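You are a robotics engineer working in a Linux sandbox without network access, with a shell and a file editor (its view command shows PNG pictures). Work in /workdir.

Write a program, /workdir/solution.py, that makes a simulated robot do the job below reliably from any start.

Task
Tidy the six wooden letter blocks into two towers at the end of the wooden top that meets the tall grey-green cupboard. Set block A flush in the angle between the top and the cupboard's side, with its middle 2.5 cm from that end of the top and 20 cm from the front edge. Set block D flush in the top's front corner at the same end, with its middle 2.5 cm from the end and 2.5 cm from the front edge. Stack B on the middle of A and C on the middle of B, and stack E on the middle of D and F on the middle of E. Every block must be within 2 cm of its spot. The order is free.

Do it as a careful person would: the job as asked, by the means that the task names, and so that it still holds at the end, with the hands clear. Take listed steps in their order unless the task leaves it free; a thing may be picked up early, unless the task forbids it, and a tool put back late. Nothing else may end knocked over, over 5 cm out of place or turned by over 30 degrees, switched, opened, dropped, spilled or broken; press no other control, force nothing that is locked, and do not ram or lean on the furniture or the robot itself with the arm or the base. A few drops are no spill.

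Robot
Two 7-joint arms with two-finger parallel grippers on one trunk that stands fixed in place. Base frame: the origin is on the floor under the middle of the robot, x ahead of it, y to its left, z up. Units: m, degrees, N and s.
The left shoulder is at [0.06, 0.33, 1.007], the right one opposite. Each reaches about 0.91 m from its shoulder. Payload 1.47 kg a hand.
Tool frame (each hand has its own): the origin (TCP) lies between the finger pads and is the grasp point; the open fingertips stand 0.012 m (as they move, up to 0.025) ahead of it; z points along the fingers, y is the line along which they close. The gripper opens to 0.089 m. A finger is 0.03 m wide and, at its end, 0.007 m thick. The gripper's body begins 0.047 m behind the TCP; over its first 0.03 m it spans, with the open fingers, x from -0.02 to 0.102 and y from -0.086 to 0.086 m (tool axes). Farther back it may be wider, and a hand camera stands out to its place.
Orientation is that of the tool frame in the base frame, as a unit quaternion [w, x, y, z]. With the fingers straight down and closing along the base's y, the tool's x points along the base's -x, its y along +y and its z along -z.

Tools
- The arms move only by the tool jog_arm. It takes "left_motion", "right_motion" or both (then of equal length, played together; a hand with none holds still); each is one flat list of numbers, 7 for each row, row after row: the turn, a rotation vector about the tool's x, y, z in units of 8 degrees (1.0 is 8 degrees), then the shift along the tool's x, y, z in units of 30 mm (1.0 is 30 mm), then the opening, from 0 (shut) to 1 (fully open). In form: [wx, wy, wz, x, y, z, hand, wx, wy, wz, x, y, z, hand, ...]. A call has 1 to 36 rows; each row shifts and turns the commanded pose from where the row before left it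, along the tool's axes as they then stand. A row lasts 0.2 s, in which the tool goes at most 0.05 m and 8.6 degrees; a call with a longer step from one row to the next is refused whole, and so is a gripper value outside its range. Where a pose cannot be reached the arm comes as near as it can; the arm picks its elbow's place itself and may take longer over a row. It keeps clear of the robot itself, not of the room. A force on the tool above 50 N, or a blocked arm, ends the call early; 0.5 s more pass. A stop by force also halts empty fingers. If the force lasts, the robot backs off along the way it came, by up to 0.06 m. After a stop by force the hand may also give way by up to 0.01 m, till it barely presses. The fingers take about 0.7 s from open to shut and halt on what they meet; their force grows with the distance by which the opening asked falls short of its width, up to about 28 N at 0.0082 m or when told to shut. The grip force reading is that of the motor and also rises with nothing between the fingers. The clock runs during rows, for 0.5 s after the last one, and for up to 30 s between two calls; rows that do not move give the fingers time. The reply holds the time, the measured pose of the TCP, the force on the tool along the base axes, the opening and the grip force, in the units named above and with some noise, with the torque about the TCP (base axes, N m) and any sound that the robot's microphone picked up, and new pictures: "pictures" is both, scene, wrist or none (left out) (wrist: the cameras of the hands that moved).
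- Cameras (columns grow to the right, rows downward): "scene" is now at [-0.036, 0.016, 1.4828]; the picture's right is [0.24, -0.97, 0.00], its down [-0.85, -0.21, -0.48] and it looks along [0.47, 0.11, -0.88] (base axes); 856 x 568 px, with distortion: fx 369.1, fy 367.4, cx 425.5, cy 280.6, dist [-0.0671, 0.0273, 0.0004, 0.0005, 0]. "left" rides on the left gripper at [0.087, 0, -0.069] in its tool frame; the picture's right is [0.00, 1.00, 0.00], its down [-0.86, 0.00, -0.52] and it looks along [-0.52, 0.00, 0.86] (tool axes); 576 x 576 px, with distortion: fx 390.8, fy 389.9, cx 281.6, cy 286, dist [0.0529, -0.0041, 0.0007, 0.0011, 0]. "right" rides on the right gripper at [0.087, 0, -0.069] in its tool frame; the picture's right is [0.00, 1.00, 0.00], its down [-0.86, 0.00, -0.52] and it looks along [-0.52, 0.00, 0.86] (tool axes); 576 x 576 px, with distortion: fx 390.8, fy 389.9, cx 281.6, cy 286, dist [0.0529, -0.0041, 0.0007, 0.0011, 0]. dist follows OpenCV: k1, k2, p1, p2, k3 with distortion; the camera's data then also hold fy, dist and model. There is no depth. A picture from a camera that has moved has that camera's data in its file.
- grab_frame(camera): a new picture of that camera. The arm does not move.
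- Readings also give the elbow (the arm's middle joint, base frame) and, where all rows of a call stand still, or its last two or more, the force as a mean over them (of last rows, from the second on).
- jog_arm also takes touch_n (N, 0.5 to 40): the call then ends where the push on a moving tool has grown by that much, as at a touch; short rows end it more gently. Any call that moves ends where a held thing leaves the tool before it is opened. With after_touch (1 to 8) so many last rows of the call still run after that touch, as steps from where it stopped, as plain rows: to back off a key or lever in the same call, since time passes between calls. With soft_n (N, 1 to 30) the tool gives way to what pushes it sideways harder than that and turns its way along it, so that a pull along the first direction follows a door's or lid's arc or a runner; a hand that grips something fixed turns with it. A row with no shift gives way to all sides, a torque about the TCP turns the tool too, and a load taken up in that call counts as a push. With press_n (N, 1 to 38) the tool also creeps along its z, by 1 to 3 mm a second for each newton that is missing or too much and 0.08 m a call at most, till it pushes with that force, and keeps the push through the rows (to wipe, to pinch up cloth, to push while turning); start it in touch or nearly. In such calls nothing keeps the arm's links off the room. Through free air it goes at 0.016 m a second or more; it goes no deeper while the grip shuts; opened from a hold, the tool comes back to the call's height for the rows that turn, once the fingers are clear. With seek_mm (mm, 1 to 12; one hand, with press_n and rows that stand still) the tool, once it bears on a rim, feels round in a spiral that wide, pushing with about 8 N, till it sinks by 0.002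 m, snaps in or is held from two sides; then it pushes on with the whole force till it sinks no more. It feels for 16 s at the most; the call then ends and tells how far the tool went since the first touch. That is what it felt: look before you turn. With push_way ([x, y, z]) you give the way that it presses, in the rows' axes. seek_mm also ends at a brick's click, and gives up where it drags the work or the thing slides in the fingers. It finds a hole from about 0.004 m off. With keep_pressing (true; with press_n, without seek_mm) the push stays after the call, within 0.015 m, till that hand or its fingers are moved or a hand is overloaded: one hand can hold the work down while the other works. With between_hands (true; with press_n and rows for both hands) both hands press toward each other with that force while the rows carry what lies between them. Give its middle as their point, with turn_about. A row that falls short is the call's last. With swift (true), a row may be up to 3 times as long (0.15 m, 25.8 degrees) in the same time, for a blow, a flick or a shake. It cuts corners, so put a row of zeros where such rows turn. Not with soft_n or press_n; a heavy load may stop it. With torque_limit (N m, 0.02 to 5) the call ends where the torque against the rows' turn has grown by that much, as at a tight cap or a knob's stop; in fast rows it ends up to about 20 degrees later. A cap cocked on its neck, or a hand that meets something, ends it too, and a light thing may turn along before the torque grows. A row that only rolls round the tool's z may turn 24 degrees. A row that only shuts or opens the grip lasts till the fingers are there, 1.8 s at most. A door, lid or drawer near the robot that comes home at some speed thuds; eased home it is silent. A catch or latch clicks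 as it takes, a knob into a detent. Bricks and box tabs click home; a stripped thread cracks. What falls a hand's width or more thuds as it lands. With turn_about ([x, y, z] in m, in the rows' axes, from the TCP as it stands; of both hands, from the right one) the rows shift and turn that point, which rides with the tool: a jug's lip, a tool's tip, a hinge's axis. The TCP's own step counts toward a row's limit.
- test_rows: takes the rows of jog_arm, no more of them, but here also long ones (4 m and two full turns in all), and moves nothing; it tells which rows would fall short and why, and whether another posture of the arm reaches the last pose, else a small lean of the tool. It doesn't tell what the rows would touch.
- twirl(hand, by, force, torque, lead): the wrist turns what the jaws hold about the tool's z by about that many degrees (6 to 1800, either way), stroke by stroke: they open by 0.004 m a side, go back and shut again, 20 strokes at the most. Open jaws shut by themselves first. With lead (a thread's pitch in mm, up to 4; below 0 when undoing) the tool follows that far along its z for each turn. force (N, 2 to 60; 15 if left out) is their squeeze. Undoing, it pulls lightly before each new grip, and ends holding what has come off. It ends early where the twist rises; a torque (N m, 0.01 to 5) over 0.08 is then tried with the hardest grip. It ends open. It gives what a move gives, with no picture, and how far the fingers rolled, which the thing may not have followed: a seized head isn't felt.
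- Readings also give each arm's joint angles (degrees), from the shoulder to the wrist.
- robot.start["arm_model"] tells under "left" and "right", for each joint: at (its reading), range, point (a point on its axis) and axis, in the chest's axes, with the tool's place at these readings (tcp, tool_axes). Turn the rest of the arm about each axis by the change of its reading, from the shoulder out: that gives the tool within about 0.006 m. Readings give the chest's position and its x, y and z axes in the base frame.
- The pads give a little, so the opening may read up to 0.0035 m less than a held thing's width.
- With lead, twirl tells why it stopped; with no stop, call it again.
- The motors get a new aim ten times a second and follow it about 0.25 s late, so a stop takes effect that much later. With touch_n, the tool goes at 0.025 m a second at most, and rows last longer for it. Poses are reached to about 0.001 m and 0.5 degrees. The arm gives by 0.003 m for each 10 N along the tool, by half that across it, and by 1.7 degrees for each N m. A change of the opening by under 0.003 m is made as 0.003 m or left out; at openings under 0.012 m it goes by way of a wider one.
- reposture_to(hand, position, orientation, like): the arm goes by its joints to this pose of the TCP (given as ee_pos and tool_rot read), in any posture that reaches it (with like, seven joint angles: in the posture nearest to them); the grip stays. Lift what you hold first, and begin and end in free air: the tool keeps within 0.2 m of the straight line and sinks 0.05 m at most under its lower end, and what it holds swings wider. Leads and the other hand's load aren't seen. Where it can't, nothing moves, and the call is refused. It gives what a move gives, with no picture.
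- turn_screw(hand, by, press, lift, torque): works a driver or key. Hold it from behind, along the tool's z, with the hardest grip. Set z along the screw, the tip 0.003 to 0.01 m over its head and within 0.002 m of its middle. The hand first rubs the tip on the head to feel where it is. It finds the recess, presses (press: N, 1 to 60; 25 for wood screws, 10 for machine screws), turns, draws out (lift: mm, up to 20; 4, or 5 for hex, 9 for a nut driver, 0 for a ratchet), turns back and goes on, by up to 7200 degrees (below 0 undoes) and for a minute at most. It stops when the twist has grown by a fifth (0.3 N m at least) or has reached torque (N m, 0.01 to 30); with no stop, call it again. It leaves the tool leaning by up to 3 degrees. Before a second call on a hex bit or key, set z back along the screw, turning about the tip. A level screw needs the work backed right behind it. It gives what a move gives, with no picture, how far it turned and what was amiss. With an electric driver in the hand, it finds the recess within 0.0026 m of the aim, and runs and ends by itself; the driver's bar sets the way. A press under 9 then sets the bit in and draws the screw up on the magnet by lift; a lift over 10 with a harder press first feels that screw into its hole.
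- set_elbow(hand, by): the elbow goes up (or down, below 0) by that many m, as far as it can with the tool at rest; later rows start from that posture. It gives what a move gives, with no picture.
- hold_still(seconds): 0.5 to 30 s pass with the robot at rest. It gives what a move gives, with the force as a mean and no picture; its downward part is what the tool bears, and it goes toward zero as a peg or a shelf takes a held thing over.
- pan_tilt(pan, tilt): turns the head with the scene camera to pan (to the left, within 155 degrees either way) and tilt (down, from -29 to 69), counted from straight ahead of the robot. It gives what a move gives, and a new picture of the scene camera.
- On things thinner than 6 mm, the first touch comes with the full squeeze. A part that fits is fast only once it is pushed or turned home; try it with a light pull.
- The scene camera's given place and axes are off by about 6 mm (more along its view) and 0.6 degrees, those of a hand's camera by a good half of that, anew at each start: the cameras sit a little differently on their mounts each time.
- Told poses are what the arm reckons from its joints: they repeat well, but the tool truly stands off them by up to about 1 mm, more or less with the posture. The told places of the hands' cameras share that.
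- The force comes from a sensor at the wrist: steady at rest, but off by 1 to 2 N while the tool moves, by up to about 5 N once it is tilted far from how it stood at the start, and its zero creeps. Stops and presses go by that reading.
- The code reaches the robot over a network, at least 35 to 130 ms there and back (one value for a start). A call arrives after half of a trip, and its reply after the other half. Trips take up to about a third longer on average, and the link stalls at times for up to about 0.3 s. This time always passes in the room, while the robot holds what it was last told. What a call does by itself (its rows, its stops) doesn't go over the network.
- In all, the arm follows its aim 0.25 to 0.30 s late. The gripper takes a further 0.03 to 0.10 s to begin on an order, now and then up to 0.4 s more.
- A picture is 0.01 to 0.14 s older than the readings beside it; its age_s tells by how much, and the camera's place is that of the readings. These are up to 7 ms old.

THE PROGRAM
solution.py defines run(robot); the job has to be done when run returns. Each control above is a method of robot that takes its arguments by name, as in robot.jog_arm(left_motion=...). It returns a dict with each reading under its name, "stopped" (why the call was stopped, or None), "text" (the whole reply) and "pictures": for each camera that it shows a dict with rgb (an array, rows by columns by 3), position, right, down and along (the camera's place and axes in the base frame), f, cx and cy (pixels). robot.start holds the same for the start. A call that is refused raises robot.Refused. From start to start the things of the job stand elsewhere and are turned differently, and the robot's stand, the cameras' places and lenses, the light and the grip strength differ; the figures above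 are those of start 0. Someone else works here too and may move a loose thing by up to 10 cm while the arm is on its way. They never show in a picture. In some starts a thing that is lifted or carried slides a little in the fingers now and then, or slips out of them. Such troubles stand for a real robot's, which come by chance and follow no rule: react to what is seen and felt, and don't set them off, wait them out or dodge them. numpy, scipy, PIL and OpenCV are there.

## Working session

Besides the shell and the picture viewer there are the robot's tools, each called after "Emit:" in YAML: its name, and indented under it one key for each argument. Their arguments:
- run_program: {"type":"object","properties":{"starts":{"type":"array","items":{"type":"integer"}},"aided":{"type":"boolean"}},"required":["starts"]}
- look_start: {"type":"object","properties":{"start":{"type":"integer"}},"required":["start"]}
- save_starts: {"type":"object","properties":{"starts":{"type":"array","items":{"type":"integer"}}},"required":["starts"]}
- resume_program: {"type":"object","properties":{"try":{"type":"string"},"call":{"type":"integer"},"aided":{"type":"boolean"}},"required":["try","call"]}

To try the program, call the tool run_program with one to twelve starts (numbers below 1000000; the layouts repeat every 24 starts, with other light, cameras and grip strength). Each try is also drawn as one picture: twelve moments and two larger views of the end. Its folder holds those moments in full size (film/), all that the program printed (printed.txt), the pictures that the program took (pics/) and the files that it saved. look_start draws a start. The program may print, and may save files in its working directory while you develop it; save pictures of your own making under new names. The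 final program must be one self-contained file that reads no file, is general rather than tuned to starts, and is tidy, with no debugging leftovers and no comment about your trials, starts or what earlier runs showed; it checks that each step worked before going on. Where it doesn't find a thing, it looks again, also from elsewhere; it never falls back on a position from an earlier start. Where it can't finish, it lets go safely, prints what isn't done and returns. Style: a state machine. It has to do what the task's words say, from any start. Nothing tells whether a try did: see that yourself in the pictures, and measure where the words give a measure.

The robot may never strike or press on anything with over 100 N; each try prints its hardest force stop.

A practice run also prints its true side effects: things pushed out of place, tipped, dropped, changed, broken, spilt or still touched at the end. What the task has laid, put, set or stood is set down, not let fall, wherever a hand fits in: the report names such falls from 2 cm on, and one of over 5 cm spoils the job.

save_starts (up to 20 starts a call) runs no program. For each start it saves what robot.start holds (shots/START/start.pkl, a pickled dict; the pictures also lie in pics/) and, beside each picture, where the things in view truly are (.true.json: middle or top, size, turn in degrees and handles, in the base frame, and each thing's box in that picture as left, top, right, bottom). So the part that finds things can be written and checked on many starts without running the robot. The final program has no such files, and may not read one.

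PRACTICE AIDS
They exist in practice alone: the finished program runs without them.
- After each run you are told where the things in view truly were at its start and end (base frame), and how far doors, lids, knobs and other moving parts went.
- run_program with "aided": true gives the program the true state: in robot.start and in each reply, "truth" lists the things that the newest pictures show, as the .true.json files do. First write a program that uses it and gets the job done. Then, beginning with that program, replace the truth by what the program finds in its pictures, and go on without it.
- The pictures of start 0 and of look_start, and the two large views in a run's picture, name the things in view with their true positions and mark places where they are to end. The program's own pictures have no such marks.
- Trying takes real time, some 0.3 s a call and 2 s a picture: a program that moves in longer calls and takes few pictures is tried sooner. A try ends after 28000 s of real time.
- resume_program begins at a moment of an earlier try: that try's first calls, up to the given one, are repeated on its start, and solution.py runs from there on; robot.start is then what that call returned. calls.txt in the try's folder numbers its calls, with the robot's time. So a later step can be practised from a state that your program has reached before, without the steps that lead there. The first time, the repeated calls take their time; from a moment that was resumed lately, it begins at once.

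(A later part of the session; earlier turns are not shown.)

Emit:
run_program:
  starts: [29631,480280,9065,732018,133339,984020,21837,360070,65255,753960,38833,193922]
  aided: false

```text
start 29631: the program ran to its end; ended at 254 s after 111 calls; force stops 0; side effects: none; picture: runs/030_start29631/film.png
truly, at the start (base frame, m): letter block middle [0.569, 0.24, 0.87], turned -89.0 degrees; letter block middle [0.55, 0.056, 0.87], turned 90.0 degrees; letter block middle [0.43, 0.056, 0.87], turned 90.0 degrees; letter block middle [0.43, 0.236, 0.87], turned 90.0 degrees; letter block middle [0.552, 0.135, 0.87], turned 159.0 degrees; letter block middle [0.448, 0.137, 0.87], turned -94.0 degrees; used nappy middle [0.46, 0.35, 0.877]; wipes warmer lid middle [0.739, 0.06, 0.959], turned to -0.0 degrees (shut 0.0, open 105.0); wipes warmer power button middle [0.661, 0.13, 0.87], slid to -0.0 (shut 0.0, open 0.002); wipes warmer middle [0.737, 0.06, 0.901], turned -90.0 degrees; linen cupboard door middle [0.488, -0.484, 1.07], turned to 0.0 degrees (shut 0.0, open 100.0)
truly, at the end (base frame, m): letter block middle [0.557, -0.197, 0.87], turned 90.0 degrees; letter block middle [0.557, -0.197, 0.91], turned 90.0 degrees; letter block middle [0.557, -0.198, 0.95], turned 90.0 degrees; letter block middle [0.38, -0.198, 0.87], turned 0.0 degrees; letter block middle [0.381, -0.198, 0.91], turned 90.0 degrees; letter block middle [0.382, -0.199, 0.95], turned -90.0 degrees; linen cupboard door middle [0.488, -0.484, 1.07], turned to 0.0 degrees (shut 0.0, open 100.0); fresh nappy middle [0.45, 0.53, 0.861]; used nappy middle [0.46, 0.35, 0.877]; baby scale tare button middle [0.544, 0.48, 0.877], slid to -0.0 (shut 0.0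, open 0.002); bath thermometer middle [0.44, 0.736, 0.862], turned 90.0 degrees
truly, parts that move: wipes warmer lid turns from 0 (shut) to 105 (open) degrees: -0 at the start, -0 to -0 on the way, -0 at the end; wipes warmer power button slides from 0 (shut) to 2 (open) mm: -0 at the start, -0 to -0 on the way, -0 at the end; linen cupboard door turns from 0 (shut) to 100 (open) degrees: 0 at the start, 0 to 0 on the way, 0 at the end; baby scale tare button slides from 0 (shut) to 2 (open) mm: -0 at the start, -0 to -0 on the way, -0 at the end; bath thermometer power button slides from 0 (shut) to 2 (open) mm: -0 at the start, -0 to -0 on the way, -0 at the end; cleaning cupboard door turns from 0 (shut) to 100 (open) degrees: 0 at the start, 0 to 0 on the way, 0 at the end; top care drawer slides from 0 (shut) to 376 (open) mm: 0 at the start, 0 to 0 on the way, 0 at the end
Both towers stand.

start 480280: the program ran to its end; ended at 279 s after 117 calls; force stops 0; side effects: none; picture: runs/030_start480280/film.png
truly, at the start (base frame, m): letter block middle [0.55, 0.192, 0.87], turned 90.0 degrees; letter block middle [0.543, 0.025, 0.87], turned -71.0 degrees; letter block middle [0.43, 0.012, 0.87], turned 90.0 degrees; letter block middle [0.43, 0.192, 0.87], turned 90.0 degrees; letter block middle [0.56, 0.102, 0.87], turned 90.0 degrees; letter block middle [0.423, 0.119, 0.87], turned -42.0 degrees; used nappy middle [0.46, 0.35, 0.877]; baby scale tare button middle [0.544, 0.48, 0.877], slid to -0.0 (shut 0.0, open 0.002); fresh nappy middle [0.45, 0.53, 0.861]; linen cupboard door middle [0.488, -0.484, 1.07], turned to 0.0 degrees (shut 0.0, open 100.0); wipes warmer power button middle [0.661, 0.13, 0.87], slid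 to -0.0 (shut 0.0, open 0.002); wipes warmer lid middle [0.739, 0.06, 0.959], turned to -0.0 degrees (shut 0.0, open 105.0)
truly, at the end (base frame, m): letter block middle [0.556, -0.199, 0.87], turned 0.0 degrees; letter block middle [0.555, -0.199, 0.91], turned -90.0 degrees; letter block middle [0.556, -0.198, 0.95], turned -180.0 degrees; letter block middle [0.381, -0.198, 0.87], turned 89.0 degrees; letter block middle [0.382, -0.197, 0.91], turned 89.0 degrees; letter block middle [0.382, -0.198, 0.95], turned -90.0 degrees; linen cupboard door middle [0.488, -0.484, 1.07], turned to 0.0 degrees (shut 0.0, open 100.0); fresh nappy middle [0.45, 0.53, 0.861]; used nappy middle [0.46, 0.35, 0.877]; baby scale tare button middle [0.544, 0.48, 0.877], slid to -0.0 (shut 0.0, open 0.002); bath thermometer middle [0.44, 0.736, 0.862], turned 90.0 degrees
truly, parts that move: baby scale tare button slides from 0 (shut) to 2 (open) mm: -0 at the start, -0 to -0 on the way, -0 at the end; linen cupboard door turns from 0 (shut) to 100 (open) degrees: 0 at the start, 0 to 0 on the way, 0 at the end; wipes warmer power button slides from 0 (shut) to 2 (open) mm: -0 at the start, -0 to -0 on the way, -0 at the end; wipes warmer lid turns from 0 (shut) to 105 (open) degrees: -0 at the start, -0 to -0 on the way, -0 at the end; bath thermometer power button slides from 0 (shut) to 2 (open) mm: -0 at the start, -0 to -0 on the way, -0 at the end; cleaning cupboard door turns from 0 (shut) to 100 (open) degrees: 0 at the start, 0 to 0 on the way, 0 at the end
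Both towers stand.

start 9065: the program ran to its end; ended at 775 s after 253 calls; force stops 0; side effects: none; picture: runs/030_start9065/film.png
truly, at the start (base frame, m): letter block middle [0.7, 0.23, 0.87], turned 90.0 degrees; letter block middle [0.713, 0.073, 0.87], turned 40.0 degrees; letter block middle [0.592, 0.063, 0.87], turned 22.0 degrees; letter block middle [0.58, 0.23, 0.87], turned 90.0 degrees; letter block middle [0.71, 0.14, 0.87], turned 90.0 degrees; letter block middle [0.59, 0.14, 0.87], turned 90.0 degrees; used nappy middle [0.61, 0.35, 0.877]
truly, at the end (base frame, m): letter block middle [0.705, -0.199, 0.87], turned 94.0 degrees; letter block middle [0.705, -0.2, 0.91], turned -82.0 degrees; letter block middle [0.705, -0.2, 0.95], turned -78.0 degrees; letter block middle [0.532, -0.197, 0.87], turned 90.0 degrees; letter block middle [0.532, -0.198, 0.91], turned 90.0 degrees; letter block middle [0.531, -0.197, 0.95], turned 90.0 degrees; linen cupboard door middle [0.638, -0.484, 1.07], turned to 0.0 degrees (shut 0.0, open 100.0); fresh nappy middle [0.6, 0.53, 0.861]; used nappy middle [0.61, 0.35, 0.877]; bath thermometer power button middle [0.59, 0.695, 0.875], slid to -0.0 (shut 0.0, open 0.002)
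truly, parts that move: bath thermometer power button slides from 0 (shut) to 2 (open) mm: -0 at the start, -0 to -0 on the way, -0 at the end; linen cupboard door turns from 0 (shut) to 100 (open) degrees: 0 at the start, 0 to 0 on the way, 0 at the end; wipes warmer power button slides from 0 (shut) to 2 (open) mm: -0 at the start, -0 to -0 on the way, -0 at the end; wipes warmer lid turns from 0 (shut) to 105 (open) degrees: -0 at the start, -0 to -0 on the way, -0 at the end; baby scale tare button slides from 0 (shut) to 2 (open) mm: -0 at the start, -0 to -0 on the way, -0 at the end; top care drawer slides from 0 (shut) to 376 (open) mm: 0 at the start, 0 to 0 on the way, 0 at the end; cleaning cupboard door turns from 0 (shut) to 100 (open) degrees: 0 at the start, 0 to 0 on the way, 0 at the end
Block A slipped out of the fingers.
Block A slipped out of the fingers.
Block A slipped out of the fingers.
Block F slipped out of the fingers.
Both towers stand.

start 732018: the program ran to its end; ended at 240 s after 110 calls; force stops 0; side effects: none; picture: runs/030_start732018/film.png
truly, at the start (base frame, m): letter block middle [0.6, 0.21, 0.87], turned 90.0 degrees; letter block middle [0.617, 0.014, 0.87], turned -158.0 degrees; letter block middle [0.48, 0.03, 0.87], turned 90.0 degrees; letter block middle [0.48, 0.21, 0.87], turned 90.0 degrees; letter block middle [0.599, 0.101, 0.87], turned 119.0 degrees; letter block middle [0.49, 0.12, 0.87], turned 90.0 degrees; bath thermometer power button middle [0.49, 0.695, 0.875], slid to -0.0 (shut 0.0, open 0.002); bath thermometer middle [0.49, 0.736, 0.862], turned 90.0 degrees; fresh nappy middle [0.5, 0.53, 0.861]; baby scale tare button middle [0.594, 0.48, 0.877], slid to -0.0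 (shut 0.0, open 0.002); linen cupboard door middle [0.538, -0.484, 1.07], turned to 0.0 degrees (shut 0.0, open 100.0); used nappy middle [0.51, 0.35, 0.877]
truly, at the end (base frame, m): letter block middle [0.607, -0.198, 0.87], turned 0.0 degrees; letter block middle [0.608, -0.196, 0.91], turned 180.0 degrees; letter block middle [0.609, -0.196, 0.95], turned 180.0 degrees; letter block middle [0.431, -0.198, 0.87], turned 90.0 degrees; letter block middle [0.431, -0.198, 0.91], turned 90.0 degrees; letter block middle [0.432, -0.198, 0.95], turned 90.0 degrees; linen cupboard door middle [0.538, -0.484, 1.07], turned to 0.0 degrees (shut 0.0, open 100.0); fresh nappy middle [0.5, 0.53, 0.861]; used nappy middle [0.51, 0.35, 0.877]; baby scale tare button middle [0.594, 0.48, 0.877], slid to -0.0 (shut 0.0, open 0.002); bath thermometer middle [0.49, 0.736, 0.862], turned 90.0 degrees
truly, parts that move: bath thermometer power button slides from 0 (shut) to 2 (open) mm: -0 at the start, -0 to -0 on the way, -0 at the end; baby scale tare button slides from 0 (shut) to 2 (open) mm: -0 at the start, -0 to -0 on the way, -0 at the end; linen cupboard door turns from 0 (shut) to 100 (open) degrees: 0 at the start, 0 to 0 on the way, 0 at the end; wipes warmer power button slides from 0 (shut) to 2 (open) mm: -0 at the start, -0 to -0 on the way, -0 at the end; wipes warmer lid turns from 0 (shut) to 105 (open) degrees: -0 at the start, -0 to -0 on the way, -0 at the end; cleaning cupboard door turns from 0 (shut) to 100 (open) degrees: 0 at the start, 0 to 0 on the way, 0 at the end
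Both towers stand.

start 133339: the program ran to its end; ended at 351 s after 123 calls; force stops 0; side effects: none; picture: runs/030_start133339/film.png
truly, at the start (base frame, m): letter block middle [0.7, 0.173, 0.87], turned 90.0 degrees; letter block middle [0.688, -0.023, 0.87], turned 5.0 degrees; letter block middle [0.58, -0.007, 0.87], turned 90.0 degrees; letter block middle [0.58, 0.173, 0.87], turned 90.0 degrees; letter block middle [0.703, 0.082, 0.87], turned -131.0 degrees; letter block middle [0.59, 0.083, 0.87], turned 90.0 degrees; used nappy middle [0.61, 0.35, 0.877]; fresh nappy middle [0.6, 0.53, 0.861]; baby scale tare button middle [0.694, 0.48, 0.877], slid to -0.0 (shut 0.0, open 0.002)
truly, at the end (base frame, m): letter block middle [0.705, -0.198, 0.87], turned 90.0 degrees; letter block middle [0.705, -0.199, 0.91], turned -82.0 degrees; letter block middle [0.706, -0.198, 0.95], turned 12.0 degrees; letter block middle [0.531, -0.198, 0.87], turned 90.0 degrees; letter block middle [0.531, -0.199, 0.91], turned 180.0 degrees; letter block middle [0.531, -0.197, 0.95], turned 90.0 degrees; linen cupboard door middle [0.638, -0.484, 1.07], turned to 0.0 degrees (shut 0.0, open 100.0); fresh nappy middle [0.6, 0.53, 0.861]; used nappy middle [0.61, 0.35, 0.877]; bath thermometer power button middle [0.59, 0.695, 0.875], slid to -0.0 (shut 0.0, open 0.002)
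truly, parts that move: baby scale tare button slides from 0 (shut) to 2 (open) mm: -0 at the start, -0 to -0 on the way, -0 at the end; bath thermometer power button slides from 0 (shut) to 2 (open) mm: -0 at the start, -0 to -0 on the way, -0 at the end; linen cupboard door turns from 0 (shut) to 100 (open) degrees: 0 at the start, 0 to 0 on the way, 0 at the end; wipes warmer power button slides from 0 (shut) to 2 (open) mm: -0 at the start, -0 to -0 on the way, -0 at the end; wipes warmer lid turns from 0 (shut) to 105 (open) degrees: -0 at the start, -0 to -0 on the way, -0 at the end; cleaning cupboard door turns from 0 (shut) to 100 (open) degrees: 0 at the start, 0 to 0 on the way, 0 at the end
Both towers stand.

start 984020: the program ran to its end; ended at 256 s after 114 calls; force stops 0; side effects: none; picture: runs/030_start984020/film.png
truly, at the start (base frame, m): letter block middle [0.55, 0.224, 0.87], turned 90.0 degrees; letter block middle [0.552, 0.032, 0.87], turned 11.0 degrees; letter block middle [0.43, 0.044, 0.87], turned 90.0 degrees; letter block middle [0.43, 0.224, 0.87], turned 90.0 degrees; letter block middle [0.543, 0.136, 0.87], turned -126.0 degrees; letter block middle [0.43, 0.116, 0.87], turned -124.0 degrees; used nappy middle [0.46, 0.4, 0.877]; linen cupboard door middle [0.488, -0.434, 1.07], turned to 0.0 degrees (shut 0.0, open 100.0); baby scale tare button middle [0.544, 0.53, 0.877], slid to -0.0 (shut 0.0, open 0.002); wipes warmer power button middle [0.661, 0.18, 0.87], slid to -0.0 (shut 0.0, open 0.002); fresh nappy middle [0.45, 0.58, 0.861]; wipes warmer lid middle [0.739, 0.11, 0.959], turned to -0.0 degrees (shut 0.0, open 105.0)
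truly, at the end (base frame, m): letter block middle [0.556, -0.148, 0.87], turned 0.0 degrees; letter block middle [0.556, -0.149, 0.91], turned 0.0 degrees; letter block middle [0.556, -0.15, 0.95], turned 90.0 degrees; letter block middle [0.381, -0.148, 0.87], turned 90.0 degrees; letter block middle [0.382, -0.149, 0.91], turned -180.0 degrees; letter block middle [0.382, -0.15, 0.95], turned 180.0 degrees; linen cupboard door middle [0.488, -0.434, 1.07], turned to 0.0 degrees (shut 0.0, open 100.0); used nappy middle [0.46, 0.4, 0.877]; fresh nappy middle [0.45, 0.58, 0.861]; baby scale tare button middle [0.544, 0.53, 0.877], slid to -0.0 (shut 0.0, open 0.002)
truly, parts that move: linen cupboard door turns from 0 (shut) to 100 (open) degrees: 0 at the start, 0 to 0 on the way, 0 at the end; baby scale tare button slides from 0 (shut) to 2 (open) mm: -0 at the start, -0 to -0 on the way, -0 at the end; wipes warmer power button slides from 0 (shut) to 2 (open) mm: -0 at the start, -0 to -0 on the way, -0 at the end; wipes warmer lid turns from 0 (shut) to 105 (open) degrees: -0 at the start, -0 to -0 on the way, -0 at the end; bath thermometer power button slides from 0 (shut) to 2 (open) mm: -0 at the start, -0 to -0 on the way, -0 at the end; cleaning cupboard door turns from 0 (shut) to 100 (open) degrees: 0 at the start, 0 to 0 on the way, 0 at the end
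Both towers stand.

start 21837: the program ran to its end; ended at 282 s after 119 calls; force stops 0; side effects: none; picture: runs/030_start21837/film.png
truly, at the start (base frame, m): letter block middle [0.6, 0.335, 0.87], turned 90.0 degrees; letter block middle [0.6, 0.155, 0.87], turned 90.0 degrees; letter block middle [0.494, 0.138, 0.87], turned -12.0 degrees; letter block middle [0.48, 0.335, 0.87], turned 90.0 degrees; letter block middle [0.61, 0.245, 0.87], turned 90.0 degrees; letter block middle [0.476, 0.263, 0.87], turned -108.0 degrees; used nappy middle [0.51, 0.45, 0.877]; linen cupboard door middle [0.538, -0.384, 1.07], turned to 0.0 degrees (shut 0.0, open 100.0)
truly, at the end (base frame, m): letter block middle [0.606, -0.097, 0.87], turned 0.0 degrees; letter block middle [0.607, -0.096, 0.91], turned 90.0 degrees; letter block middle [0.608, -0.097, 0.95], turned 0.0 degrees; letter block middle [0.432, -0.098, 0.87], turned 0.0 degrees; letter block middle [0.431, -0.098, 0.91], turned 90.0 degrees; letter block middle [0.432, -0.098, 0.95], turned -90.0 degrees; linen cupboard door middle [0.538, -0.384, 1.07], turned to 0.0 degrees (shut 0.0, open 100.0); used nappy middle [0.51, 0.45, 0.877]; fresh nappy middle [0.5, 0.63, 0.861]; baby scale tare button middle [0.594, 0.58, 0.877], slid to -0.0 (shut 0.0, open 0.002)
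truly, parts that move: linen cupboard door turns from 0 (shut) to 100 (open) degrees: 0 at the start, 0 to 0 on the way, 0 at the end; baby scale tare button slides from 0 (shut) to 2 (open) mm: -0 at the start, -0 to -0 on the way, -0 at the end; bath thermometer power button slides from 0 (shut) to 2 (open) mm: -0 at the start, -0 to -0 on the way, -0 at the end; wipes warmer power button slides from 0 (shut) to 2 (open) mm: -0 at the start, -0 to -0 on the way, -0 at the end; wipes warmer lid turns from 0 (shut) to 105 (open) degrees: -0 at the start, -0 to -0 on the way, -0 at the end; top care drawer slides from 0 (shut) to 376 (open) mm: 0 at the start, 0 to 0 on the way, 0 at the end; cleaning cupboard door turns from 0 (shut) to 100 (open) degrees: 0 at the start, 0 to 0 on the way, 0 at the end
Both towers stand.

start 360070: the program ran to its end; ended at 270 s after 111 calls; force stops 0; side effects: none; picture: runs/030_start360070/film.png
truly, at the start (base frame, m): letter block middle [0.6, 0.208, 0.87], turned 90.0 degrees; letter block middle [0.593, 0.01, 0.87], turned -134.0 degrees; letter block middle [0.495, 0.007, 0.87], turned -127.0 degrees; letter block middle [0.48, 0.208, 0.87], turned 90.0 degrees; letter block middle [0.615, 0.099, 0.87], turned 91.0 degrees; letter block middle [0.473, 0.105, 0.87], turned 49.0 degrees; used nappy middle [0.51, 0.35, 0.877]; linen cupboard door middle [0.538, -0.484, 1.07], turned to 0.0 degrees (shut 0.0, open 100.0)
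truly, at the end (base frame, m): letter block middle [0.605, -0.2, 0.87], turned 180.0 degrees; letter block middle [0.604, -0.201, 0.91], turned 180.0 degrees; letter block middle [0.605, -0.202, 0.95], turned -180.0 degrees; letter block middle [0.43, -0.199, 0.87], turned 90.0 degrees; letter block middle [0.43, -0.198, 0.91], turned 90.0 degrees; letter block middle [0.431, -0.198, 0.95], turned 0.0 degrees; linen cupboard door middle [0.538, -0.484, 1.07], turned to 0.0 degrees (shut 0.0, open 100.0); fresh nappy middle [0.5, 0.53, 0.861]; used nappy middle [0.51, 0.35, 0.877]; baby scale tare button middle [0.594, 0.48, 0.877], slid to -0.0 (shut 0.0, open 0.002); bath thermometer middle [0.49, 0.736, 0.862], turned 90.0 degrees
truly, parts that move: linen cupboard door turns from 0 (shut) to 100 (open) degrees: 0 at the start, 0 to 0 on the way, 0 at the end; baby scale tare button slides from 0 (shut) to 2 (open) mm: -0 at the start, -0 to -0 on the way, -0 at the end; bath thermometer power button slides from 0 (shut) to 2 (open) mm: -0 at the start, -0 to -0 on the way, -0 at the end; wipes warmer power button slides from 0 (shut) to 2 (open) mm: -0 at the start, -0 to -0 on the way, -0 at the end; wipes warmer lid turns from 0 (shut) to 105 (open) degrees: -0 at the start, -0 to -0 on the way, -0 at the end; cleaning cupboard door turns from 0 (shut) to 100 (open) degrees: 0 at the start, 0 to 0 on the way, 0 at the end
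Both towers stand.

start 65255: the program ran to its end; ended at 445 s after 135 calls; force stops 0; side effects: none; picture: runs/030_start65255/film.png
truly, at the start (base frame, m): letter block middle [0.7, 0.219, 0.87], turned 90.0 degrees; letter block middle [0.692, 0.034, 0.87], turned 92.0 degrees; letter block middle [0.574, 0.017, 0.87], turned 146.0 degrees; letter block middle [0.58, 0.219, 0.87], turned 90.0 degrees; letter block middle [0.715, 0.109, 0.87], turned 58.0 degrees; letter block middle [0.59, 0.129, 0.87], turned 90.0 degrees; used nappy middle [0.61, 0.35, 0.877]
truly, at the end (base frame, m): letter block middle [0.706, -0.199, 0.87], turned 0.0 degrees; letter block middle [0.706, -0.199, 0.91], turned 8.0 degrees; letter block middle [0.705, -0.197, 0.95], turned 102.0 degrees; letter block middle [0.532, -0.198, 0.87], turned 90.0 degrees; letter block middle [0.533, -0.198, 0.91], turned 0.0 degrees; letter block middle [0.534, -0.198, 0.95], turned 90.0 degrees; linen cupboard door middle [0.638, -0.484, 1.07], turned to 0.0 degrees (shut 0.0, open 100.0); fresh nappy middle [0.6, 0.53, 0.861]; used nappy middle [0.61, 0.35, 0.877]; bath thermometer power button middle [0.59, 0.695, 0.875], slid to -0.0 (shut 0.0, open 0.002)
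truly, parts that move: bath thermometer power button slides from 0 (shut) to 2 (open) mm: -0 at the start, -0 to -0 on the way, -0 at the end; linen cupboard door turns from 0 (shut) to 100 (open) degrees: 0 at the start, 0 to 0 on the way, 0 at the end; wipes warmer power button slides from 0 (shut) to 2 (open) mm: -0 at the start, -0 to -0 on the way, -0 at the end; wipes warmer lid turns from 0 (shut) to 105 (open) degrees: -0 at the start, -0 to -0 on the way, -0 at the end; baby scale tare button slides from 0 (shut) to 2 (open) mm: -0 at the start, -0 to -0 on the way, -0 at the end; cleaning cupboard door turns from 0 (shut) to 100 (open) degrees: 0 at the start, 0 to 0 on the way, 0 at the end
Both towers stand.

start 753960: the program ran to its end; ended at 268 s after 115 calls; force stops 0; side effects: none; picture: runs/030_start753960/film.png
truly, at the start (base frame, m): letter block middle [0.55, 0.247, 0.87], turned 90.0 degrees; letter block middle [0.55, 0.067, 0.87], turned 90.0 degrees; letter block middle [0.429, 0.074, 0.87], turned -12.0 degrees; letter block middle [0.43, 0.247, 0.87], turned 90.0 degrees; letter block middle [0.542, 0.138, 0.87], turned 111.0 degrees; letter block middle [0.428, 0.159, 0.87], turned -123.0 degrees; used nappy middle [0.46, 0.4, 0.877]; wipes warmer lid middle [0.739, 0.11, 0.959], turned to -0.0 degrees (shut 0.0, open 105.0); baby scale tare button middle [0.544, 0.53, 0.877], slid to -0.0 (shut 0.0, open 0.002); fresh nappy middle [0.45, 0.58, 0.861]; wipes warmer power button middle [0.661, 0.18, 0.87], slid to -0.0 (shut 0.0, open 0.002); wipes warmer middle [0.738, 0.11, 0.901], turned -90.0 degrees; linen cupboard door middle [0.488, -0.434, 1.07], turned to 0.0 degrees (shut 0.0, open 100.0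); wipes warmer cord middle [0.857, -0.006, 0.898]
truly, at the end (base frame, m): letter block middle [0.556, -0.149, 0.87], turned 0.0 degrees; letter block middle [0.556, -0.15, 0.91], turned 90.0 degrees; letter block middle [0.557, -0.151, 0.95], turned 0.0 degrees; letter block middle [0.381, -0.149, 0.87], turned 90.0 degrees; letter block middle [0.381, -0.148, 0.91], turned 90.0 degrees; letter block middle [0.382, -0.149, 0.95], turned -90.0 degrees; linen cupboard door middle [0.488, -0.434, 1.07], turned to 0.0 degrees (shut 0.0, open 100.0); used nappy middle [0.46, 0.4, 0.877]; fresh nappy middle [0.45, 0.58, 0.861]; baby scale tare button middle [0.544, 0.53, 0.877], slid to -0.0 (shut 0.0, open 0.002); folded bath towel middle [0.674, -0.332, 1.032], turned -90.0 degrees; bath thermometer middle [0.44, 0.786, 0.862], turned 90.0 degrees; folded bath towel middle [0.677, -0.329, 0.97], turned -90.0 degrees; folded bath towel middle [0.677, -0.333, 0.908], turned -91.0 degrees
truly, parts that move: wipes warmer lid turns from 0 (shut) to 105 (open) degrees: -0 at the start, -0 to -0 on the way, -0 at the end; baby scale tare button slides from 0 (shut) to 2 (open) mm: -0 at the start, -0 to -0 on the way, -0 at the end; wipes warmer power button slides from 0 (shut) to 2 (open) mm: -0 at the start, -0 to -0 on the way, -0 at the end; linen cupboard door turns from 0 (shut) to 100 (open) degrees: 0 at the start, 0 to 0 on the way, 0 at the end; bath thermometer power button slides from 0 (shut) to 2 (open) mm: -0 at the start, -0 to -0 on the way, -0 at the end; cleaning cupboard door turns from 0 (shut) to 100 (open) degrees: 0 at the start, 0 to 0 on the way, 0 at the end
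Both towers stand.

start 38833: the program ran to its end; ended at 517 s after 218 calls; force stops 0; side effects: none; picture: runs/030_start38833/film.png
truly, at the start (base frame, m): letter block middle [0.602, 0.294, 0.87], turned -107.0 degrees; letter block middle [0.6, 0.101, 0.87], turned 90.0 degrees; letter block middle [0.496, 0.099, 0.87], turned -170.0 degrees; letter block middle [0.48, 0.281, 0.87], turned 90.0 degrees; letter block middle [0.61, 0.191, 0.87], turned 90.0 degrees; letter block middle [0.509, 0.198, 0.87], turned 137.0 degrees; used nappy middle [0.51, 0.4, 0.877]; linen cupboard door middle [0.538, -0.434, 1.07], turned to 0.0 degrees (shut 0.0, open 100.0); fresh nappy middle [0.5, 0.58, 0.861]; baby scale tare button middle [0.594, 0.53, 0.877], slid to -0.0 (shut 0.0, open 0.002)
truly, at the end (base frame, m): letter block middle [0.605, -0.149, 0.87], turned 90.0 degrees; letter block middle [0.606, -0.15, 0.91], turned 90.0 degrees; letter block middle [0.605, -0.151, 0.95], turned 180.0 degrees; letter block middle [0.431, -0.148, 0.87], turned 0.0 degrees; letter block middle [0.431, -0.148, 0.91], turned 90.0 degrees; letter block middle [0.432, -0.148, 0.95], turned 90.0 degrees; linen cupboard door middle [0.538, -0.434, 1.07], turned to 0.0 degrees (shut 0.0, open 100.0); used nappy middle [0.51, 0.4, 0.877]; fresh nappy middle [0.5, 0.58, 0.861]; baby scale tare button middle [0.594, 0.53, 0.877], slid to -0.0 (shut 0.0, open 0.002)
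truly, parts that move: linen cupboard door turns from 0 (shut) to 100 (open) degrees: 0 at the start, 0 to 0 on the way, 0 at the end; baby scale tare button slides from 0 (shut) to 2 (open) mm: -0 at the start, -0 to -0 on the way, -0 at the end; wipes warmer power button slides from 0 (shut) to 2 (open) mm: -0 at the start, -0 to -0 on the way, -0 at the end; wipes warmer lid turns from 0 (shut) to 105 (open) degrees: -0 at the start, -0 to -0 on the way, -0 at the end; bath thermometer power button slides from 0 (shut) to 2 (open) mm: -0 at the start, -0 to -0 on the way, -0 at the end; cleaning cupboard door turns from 0 (shut) to 100 (open) degrees: 0 at the start, 0 to 0 on the way, 0 at the end
Block B slipped out of the fingers.
Block C slipped out of the fingers.
Block C slipped out of the fingers.
Both towers stand.

start 193922: the program ran to its end; ended at 258 s after 115 calls; force stops 0; side effects: none; picture: runs/030_start193922/film.png
truly, at the start (base frame, m): letter block middle [0.65, 0.121, 0.87], turned 90.0 degrees; letter block middle [0.643, -0.042, 0.87], turned 125.0 degrees; letter block middle [0.53, -0.059, 0.87], turned 90.0 degrees; letter block middle [0.53, 0.121, 0.87], turned 90.0 degrees; letter block middle [0.647, 0.037, 0.87], turned -170.0 degrees; letter block middle [0.549, 0.022, 0.87], turned 111.0 degrees; bath thermometer power button middle [0.54, 0.645, 0.875], slid to -0.0 (shut 0.0, open 0.002); bath thermometer middle [0.54, 0.686, 0.862], turned 90.0 degrees; fresh nappy middle [0.55, 0.48, 0.861]; baby scale tare button middle [0.644, 0.43, 0.877], slid to -0.0 (shut 0.0, open 0.002); used nappy middle [0.56, 0.3, 0.877]
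truly, at the end (base frame, m): letter block middle [0.658, -0.245, 0.87], turned 0.0 degrees; letter block middle [0.658, -0.245, 0.91], turned 90.0 degrees; letter block middle [0.659, -0.245, 0.95], turned 90.0 degrees; letter block middle [0.482, -0.246, 0.87], turned 90.0 degrees; letter block middle [0.481, -0.247, 0.91], turned -180.0 degrees; letter block middle [0.482, -0.247, 0.95], turned 90.0 degrees; linen cupboard door middle [0.588, -0.534, 1.07], turned to 0.0 degrees (shut 0.0, open 100.0); fresh nappy middle [0.55, 0.48, 0.861]; used nappy middle [0.56, 0.3, 0.877]; bath thermometer power button middle [0.54, 0.645, 0.875], slid to -0.0 (shut 0.0, open 0.002); bath thermometer middle [0.54, 0.686, 0.862], turned 90.0 degrees; baby scale tare button middle [0.644, 0.43, 0.877], slid to -0.0 (shut 0.0, open 0.002)
truly, parts that move: bath thermometer power button slides from 0 (shut) to 2 (open) mm: -0 at the start, -0 to -0 on the way, -0 at the end; baby scale tare button slides from 0 (shut) to 2 (open) mm: -0 at the start, -0 to -0 on the way, -0 at the end; linen cupboard door turns from 0 (shut) to 100 (open) degrees: 0 at the start, 0 to 0 on the way, 0 at the end; wipes warmer power button slides from 0 (shut) to 2 (open) mm: -0 at the start, -0 to -0 on the way, -0 at the end; wipes warmer lid turns from 0 (shut) to 105 (open) degrees: -0 at the start, -0 to -0 on the way, -0 at the end; cleaning cupboard door turns from 0 (shut) to 100 (open) degrees: 0 at the start, 0 to 0 on the way, 0 at the end
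Both towers stand.
```

```bash
cd /workdir; md5sum solution.py dev/sol.py runs/030_start193922/solution.py
```

```text
3716c2bc6832d708331edbb7651085e1  solution.py
3716c2bc6832d708331edbb7651085e1  dev/sol.py
3716c2bc6832d708331edbb7651085e1  runs/030_start193922/solution.py
```

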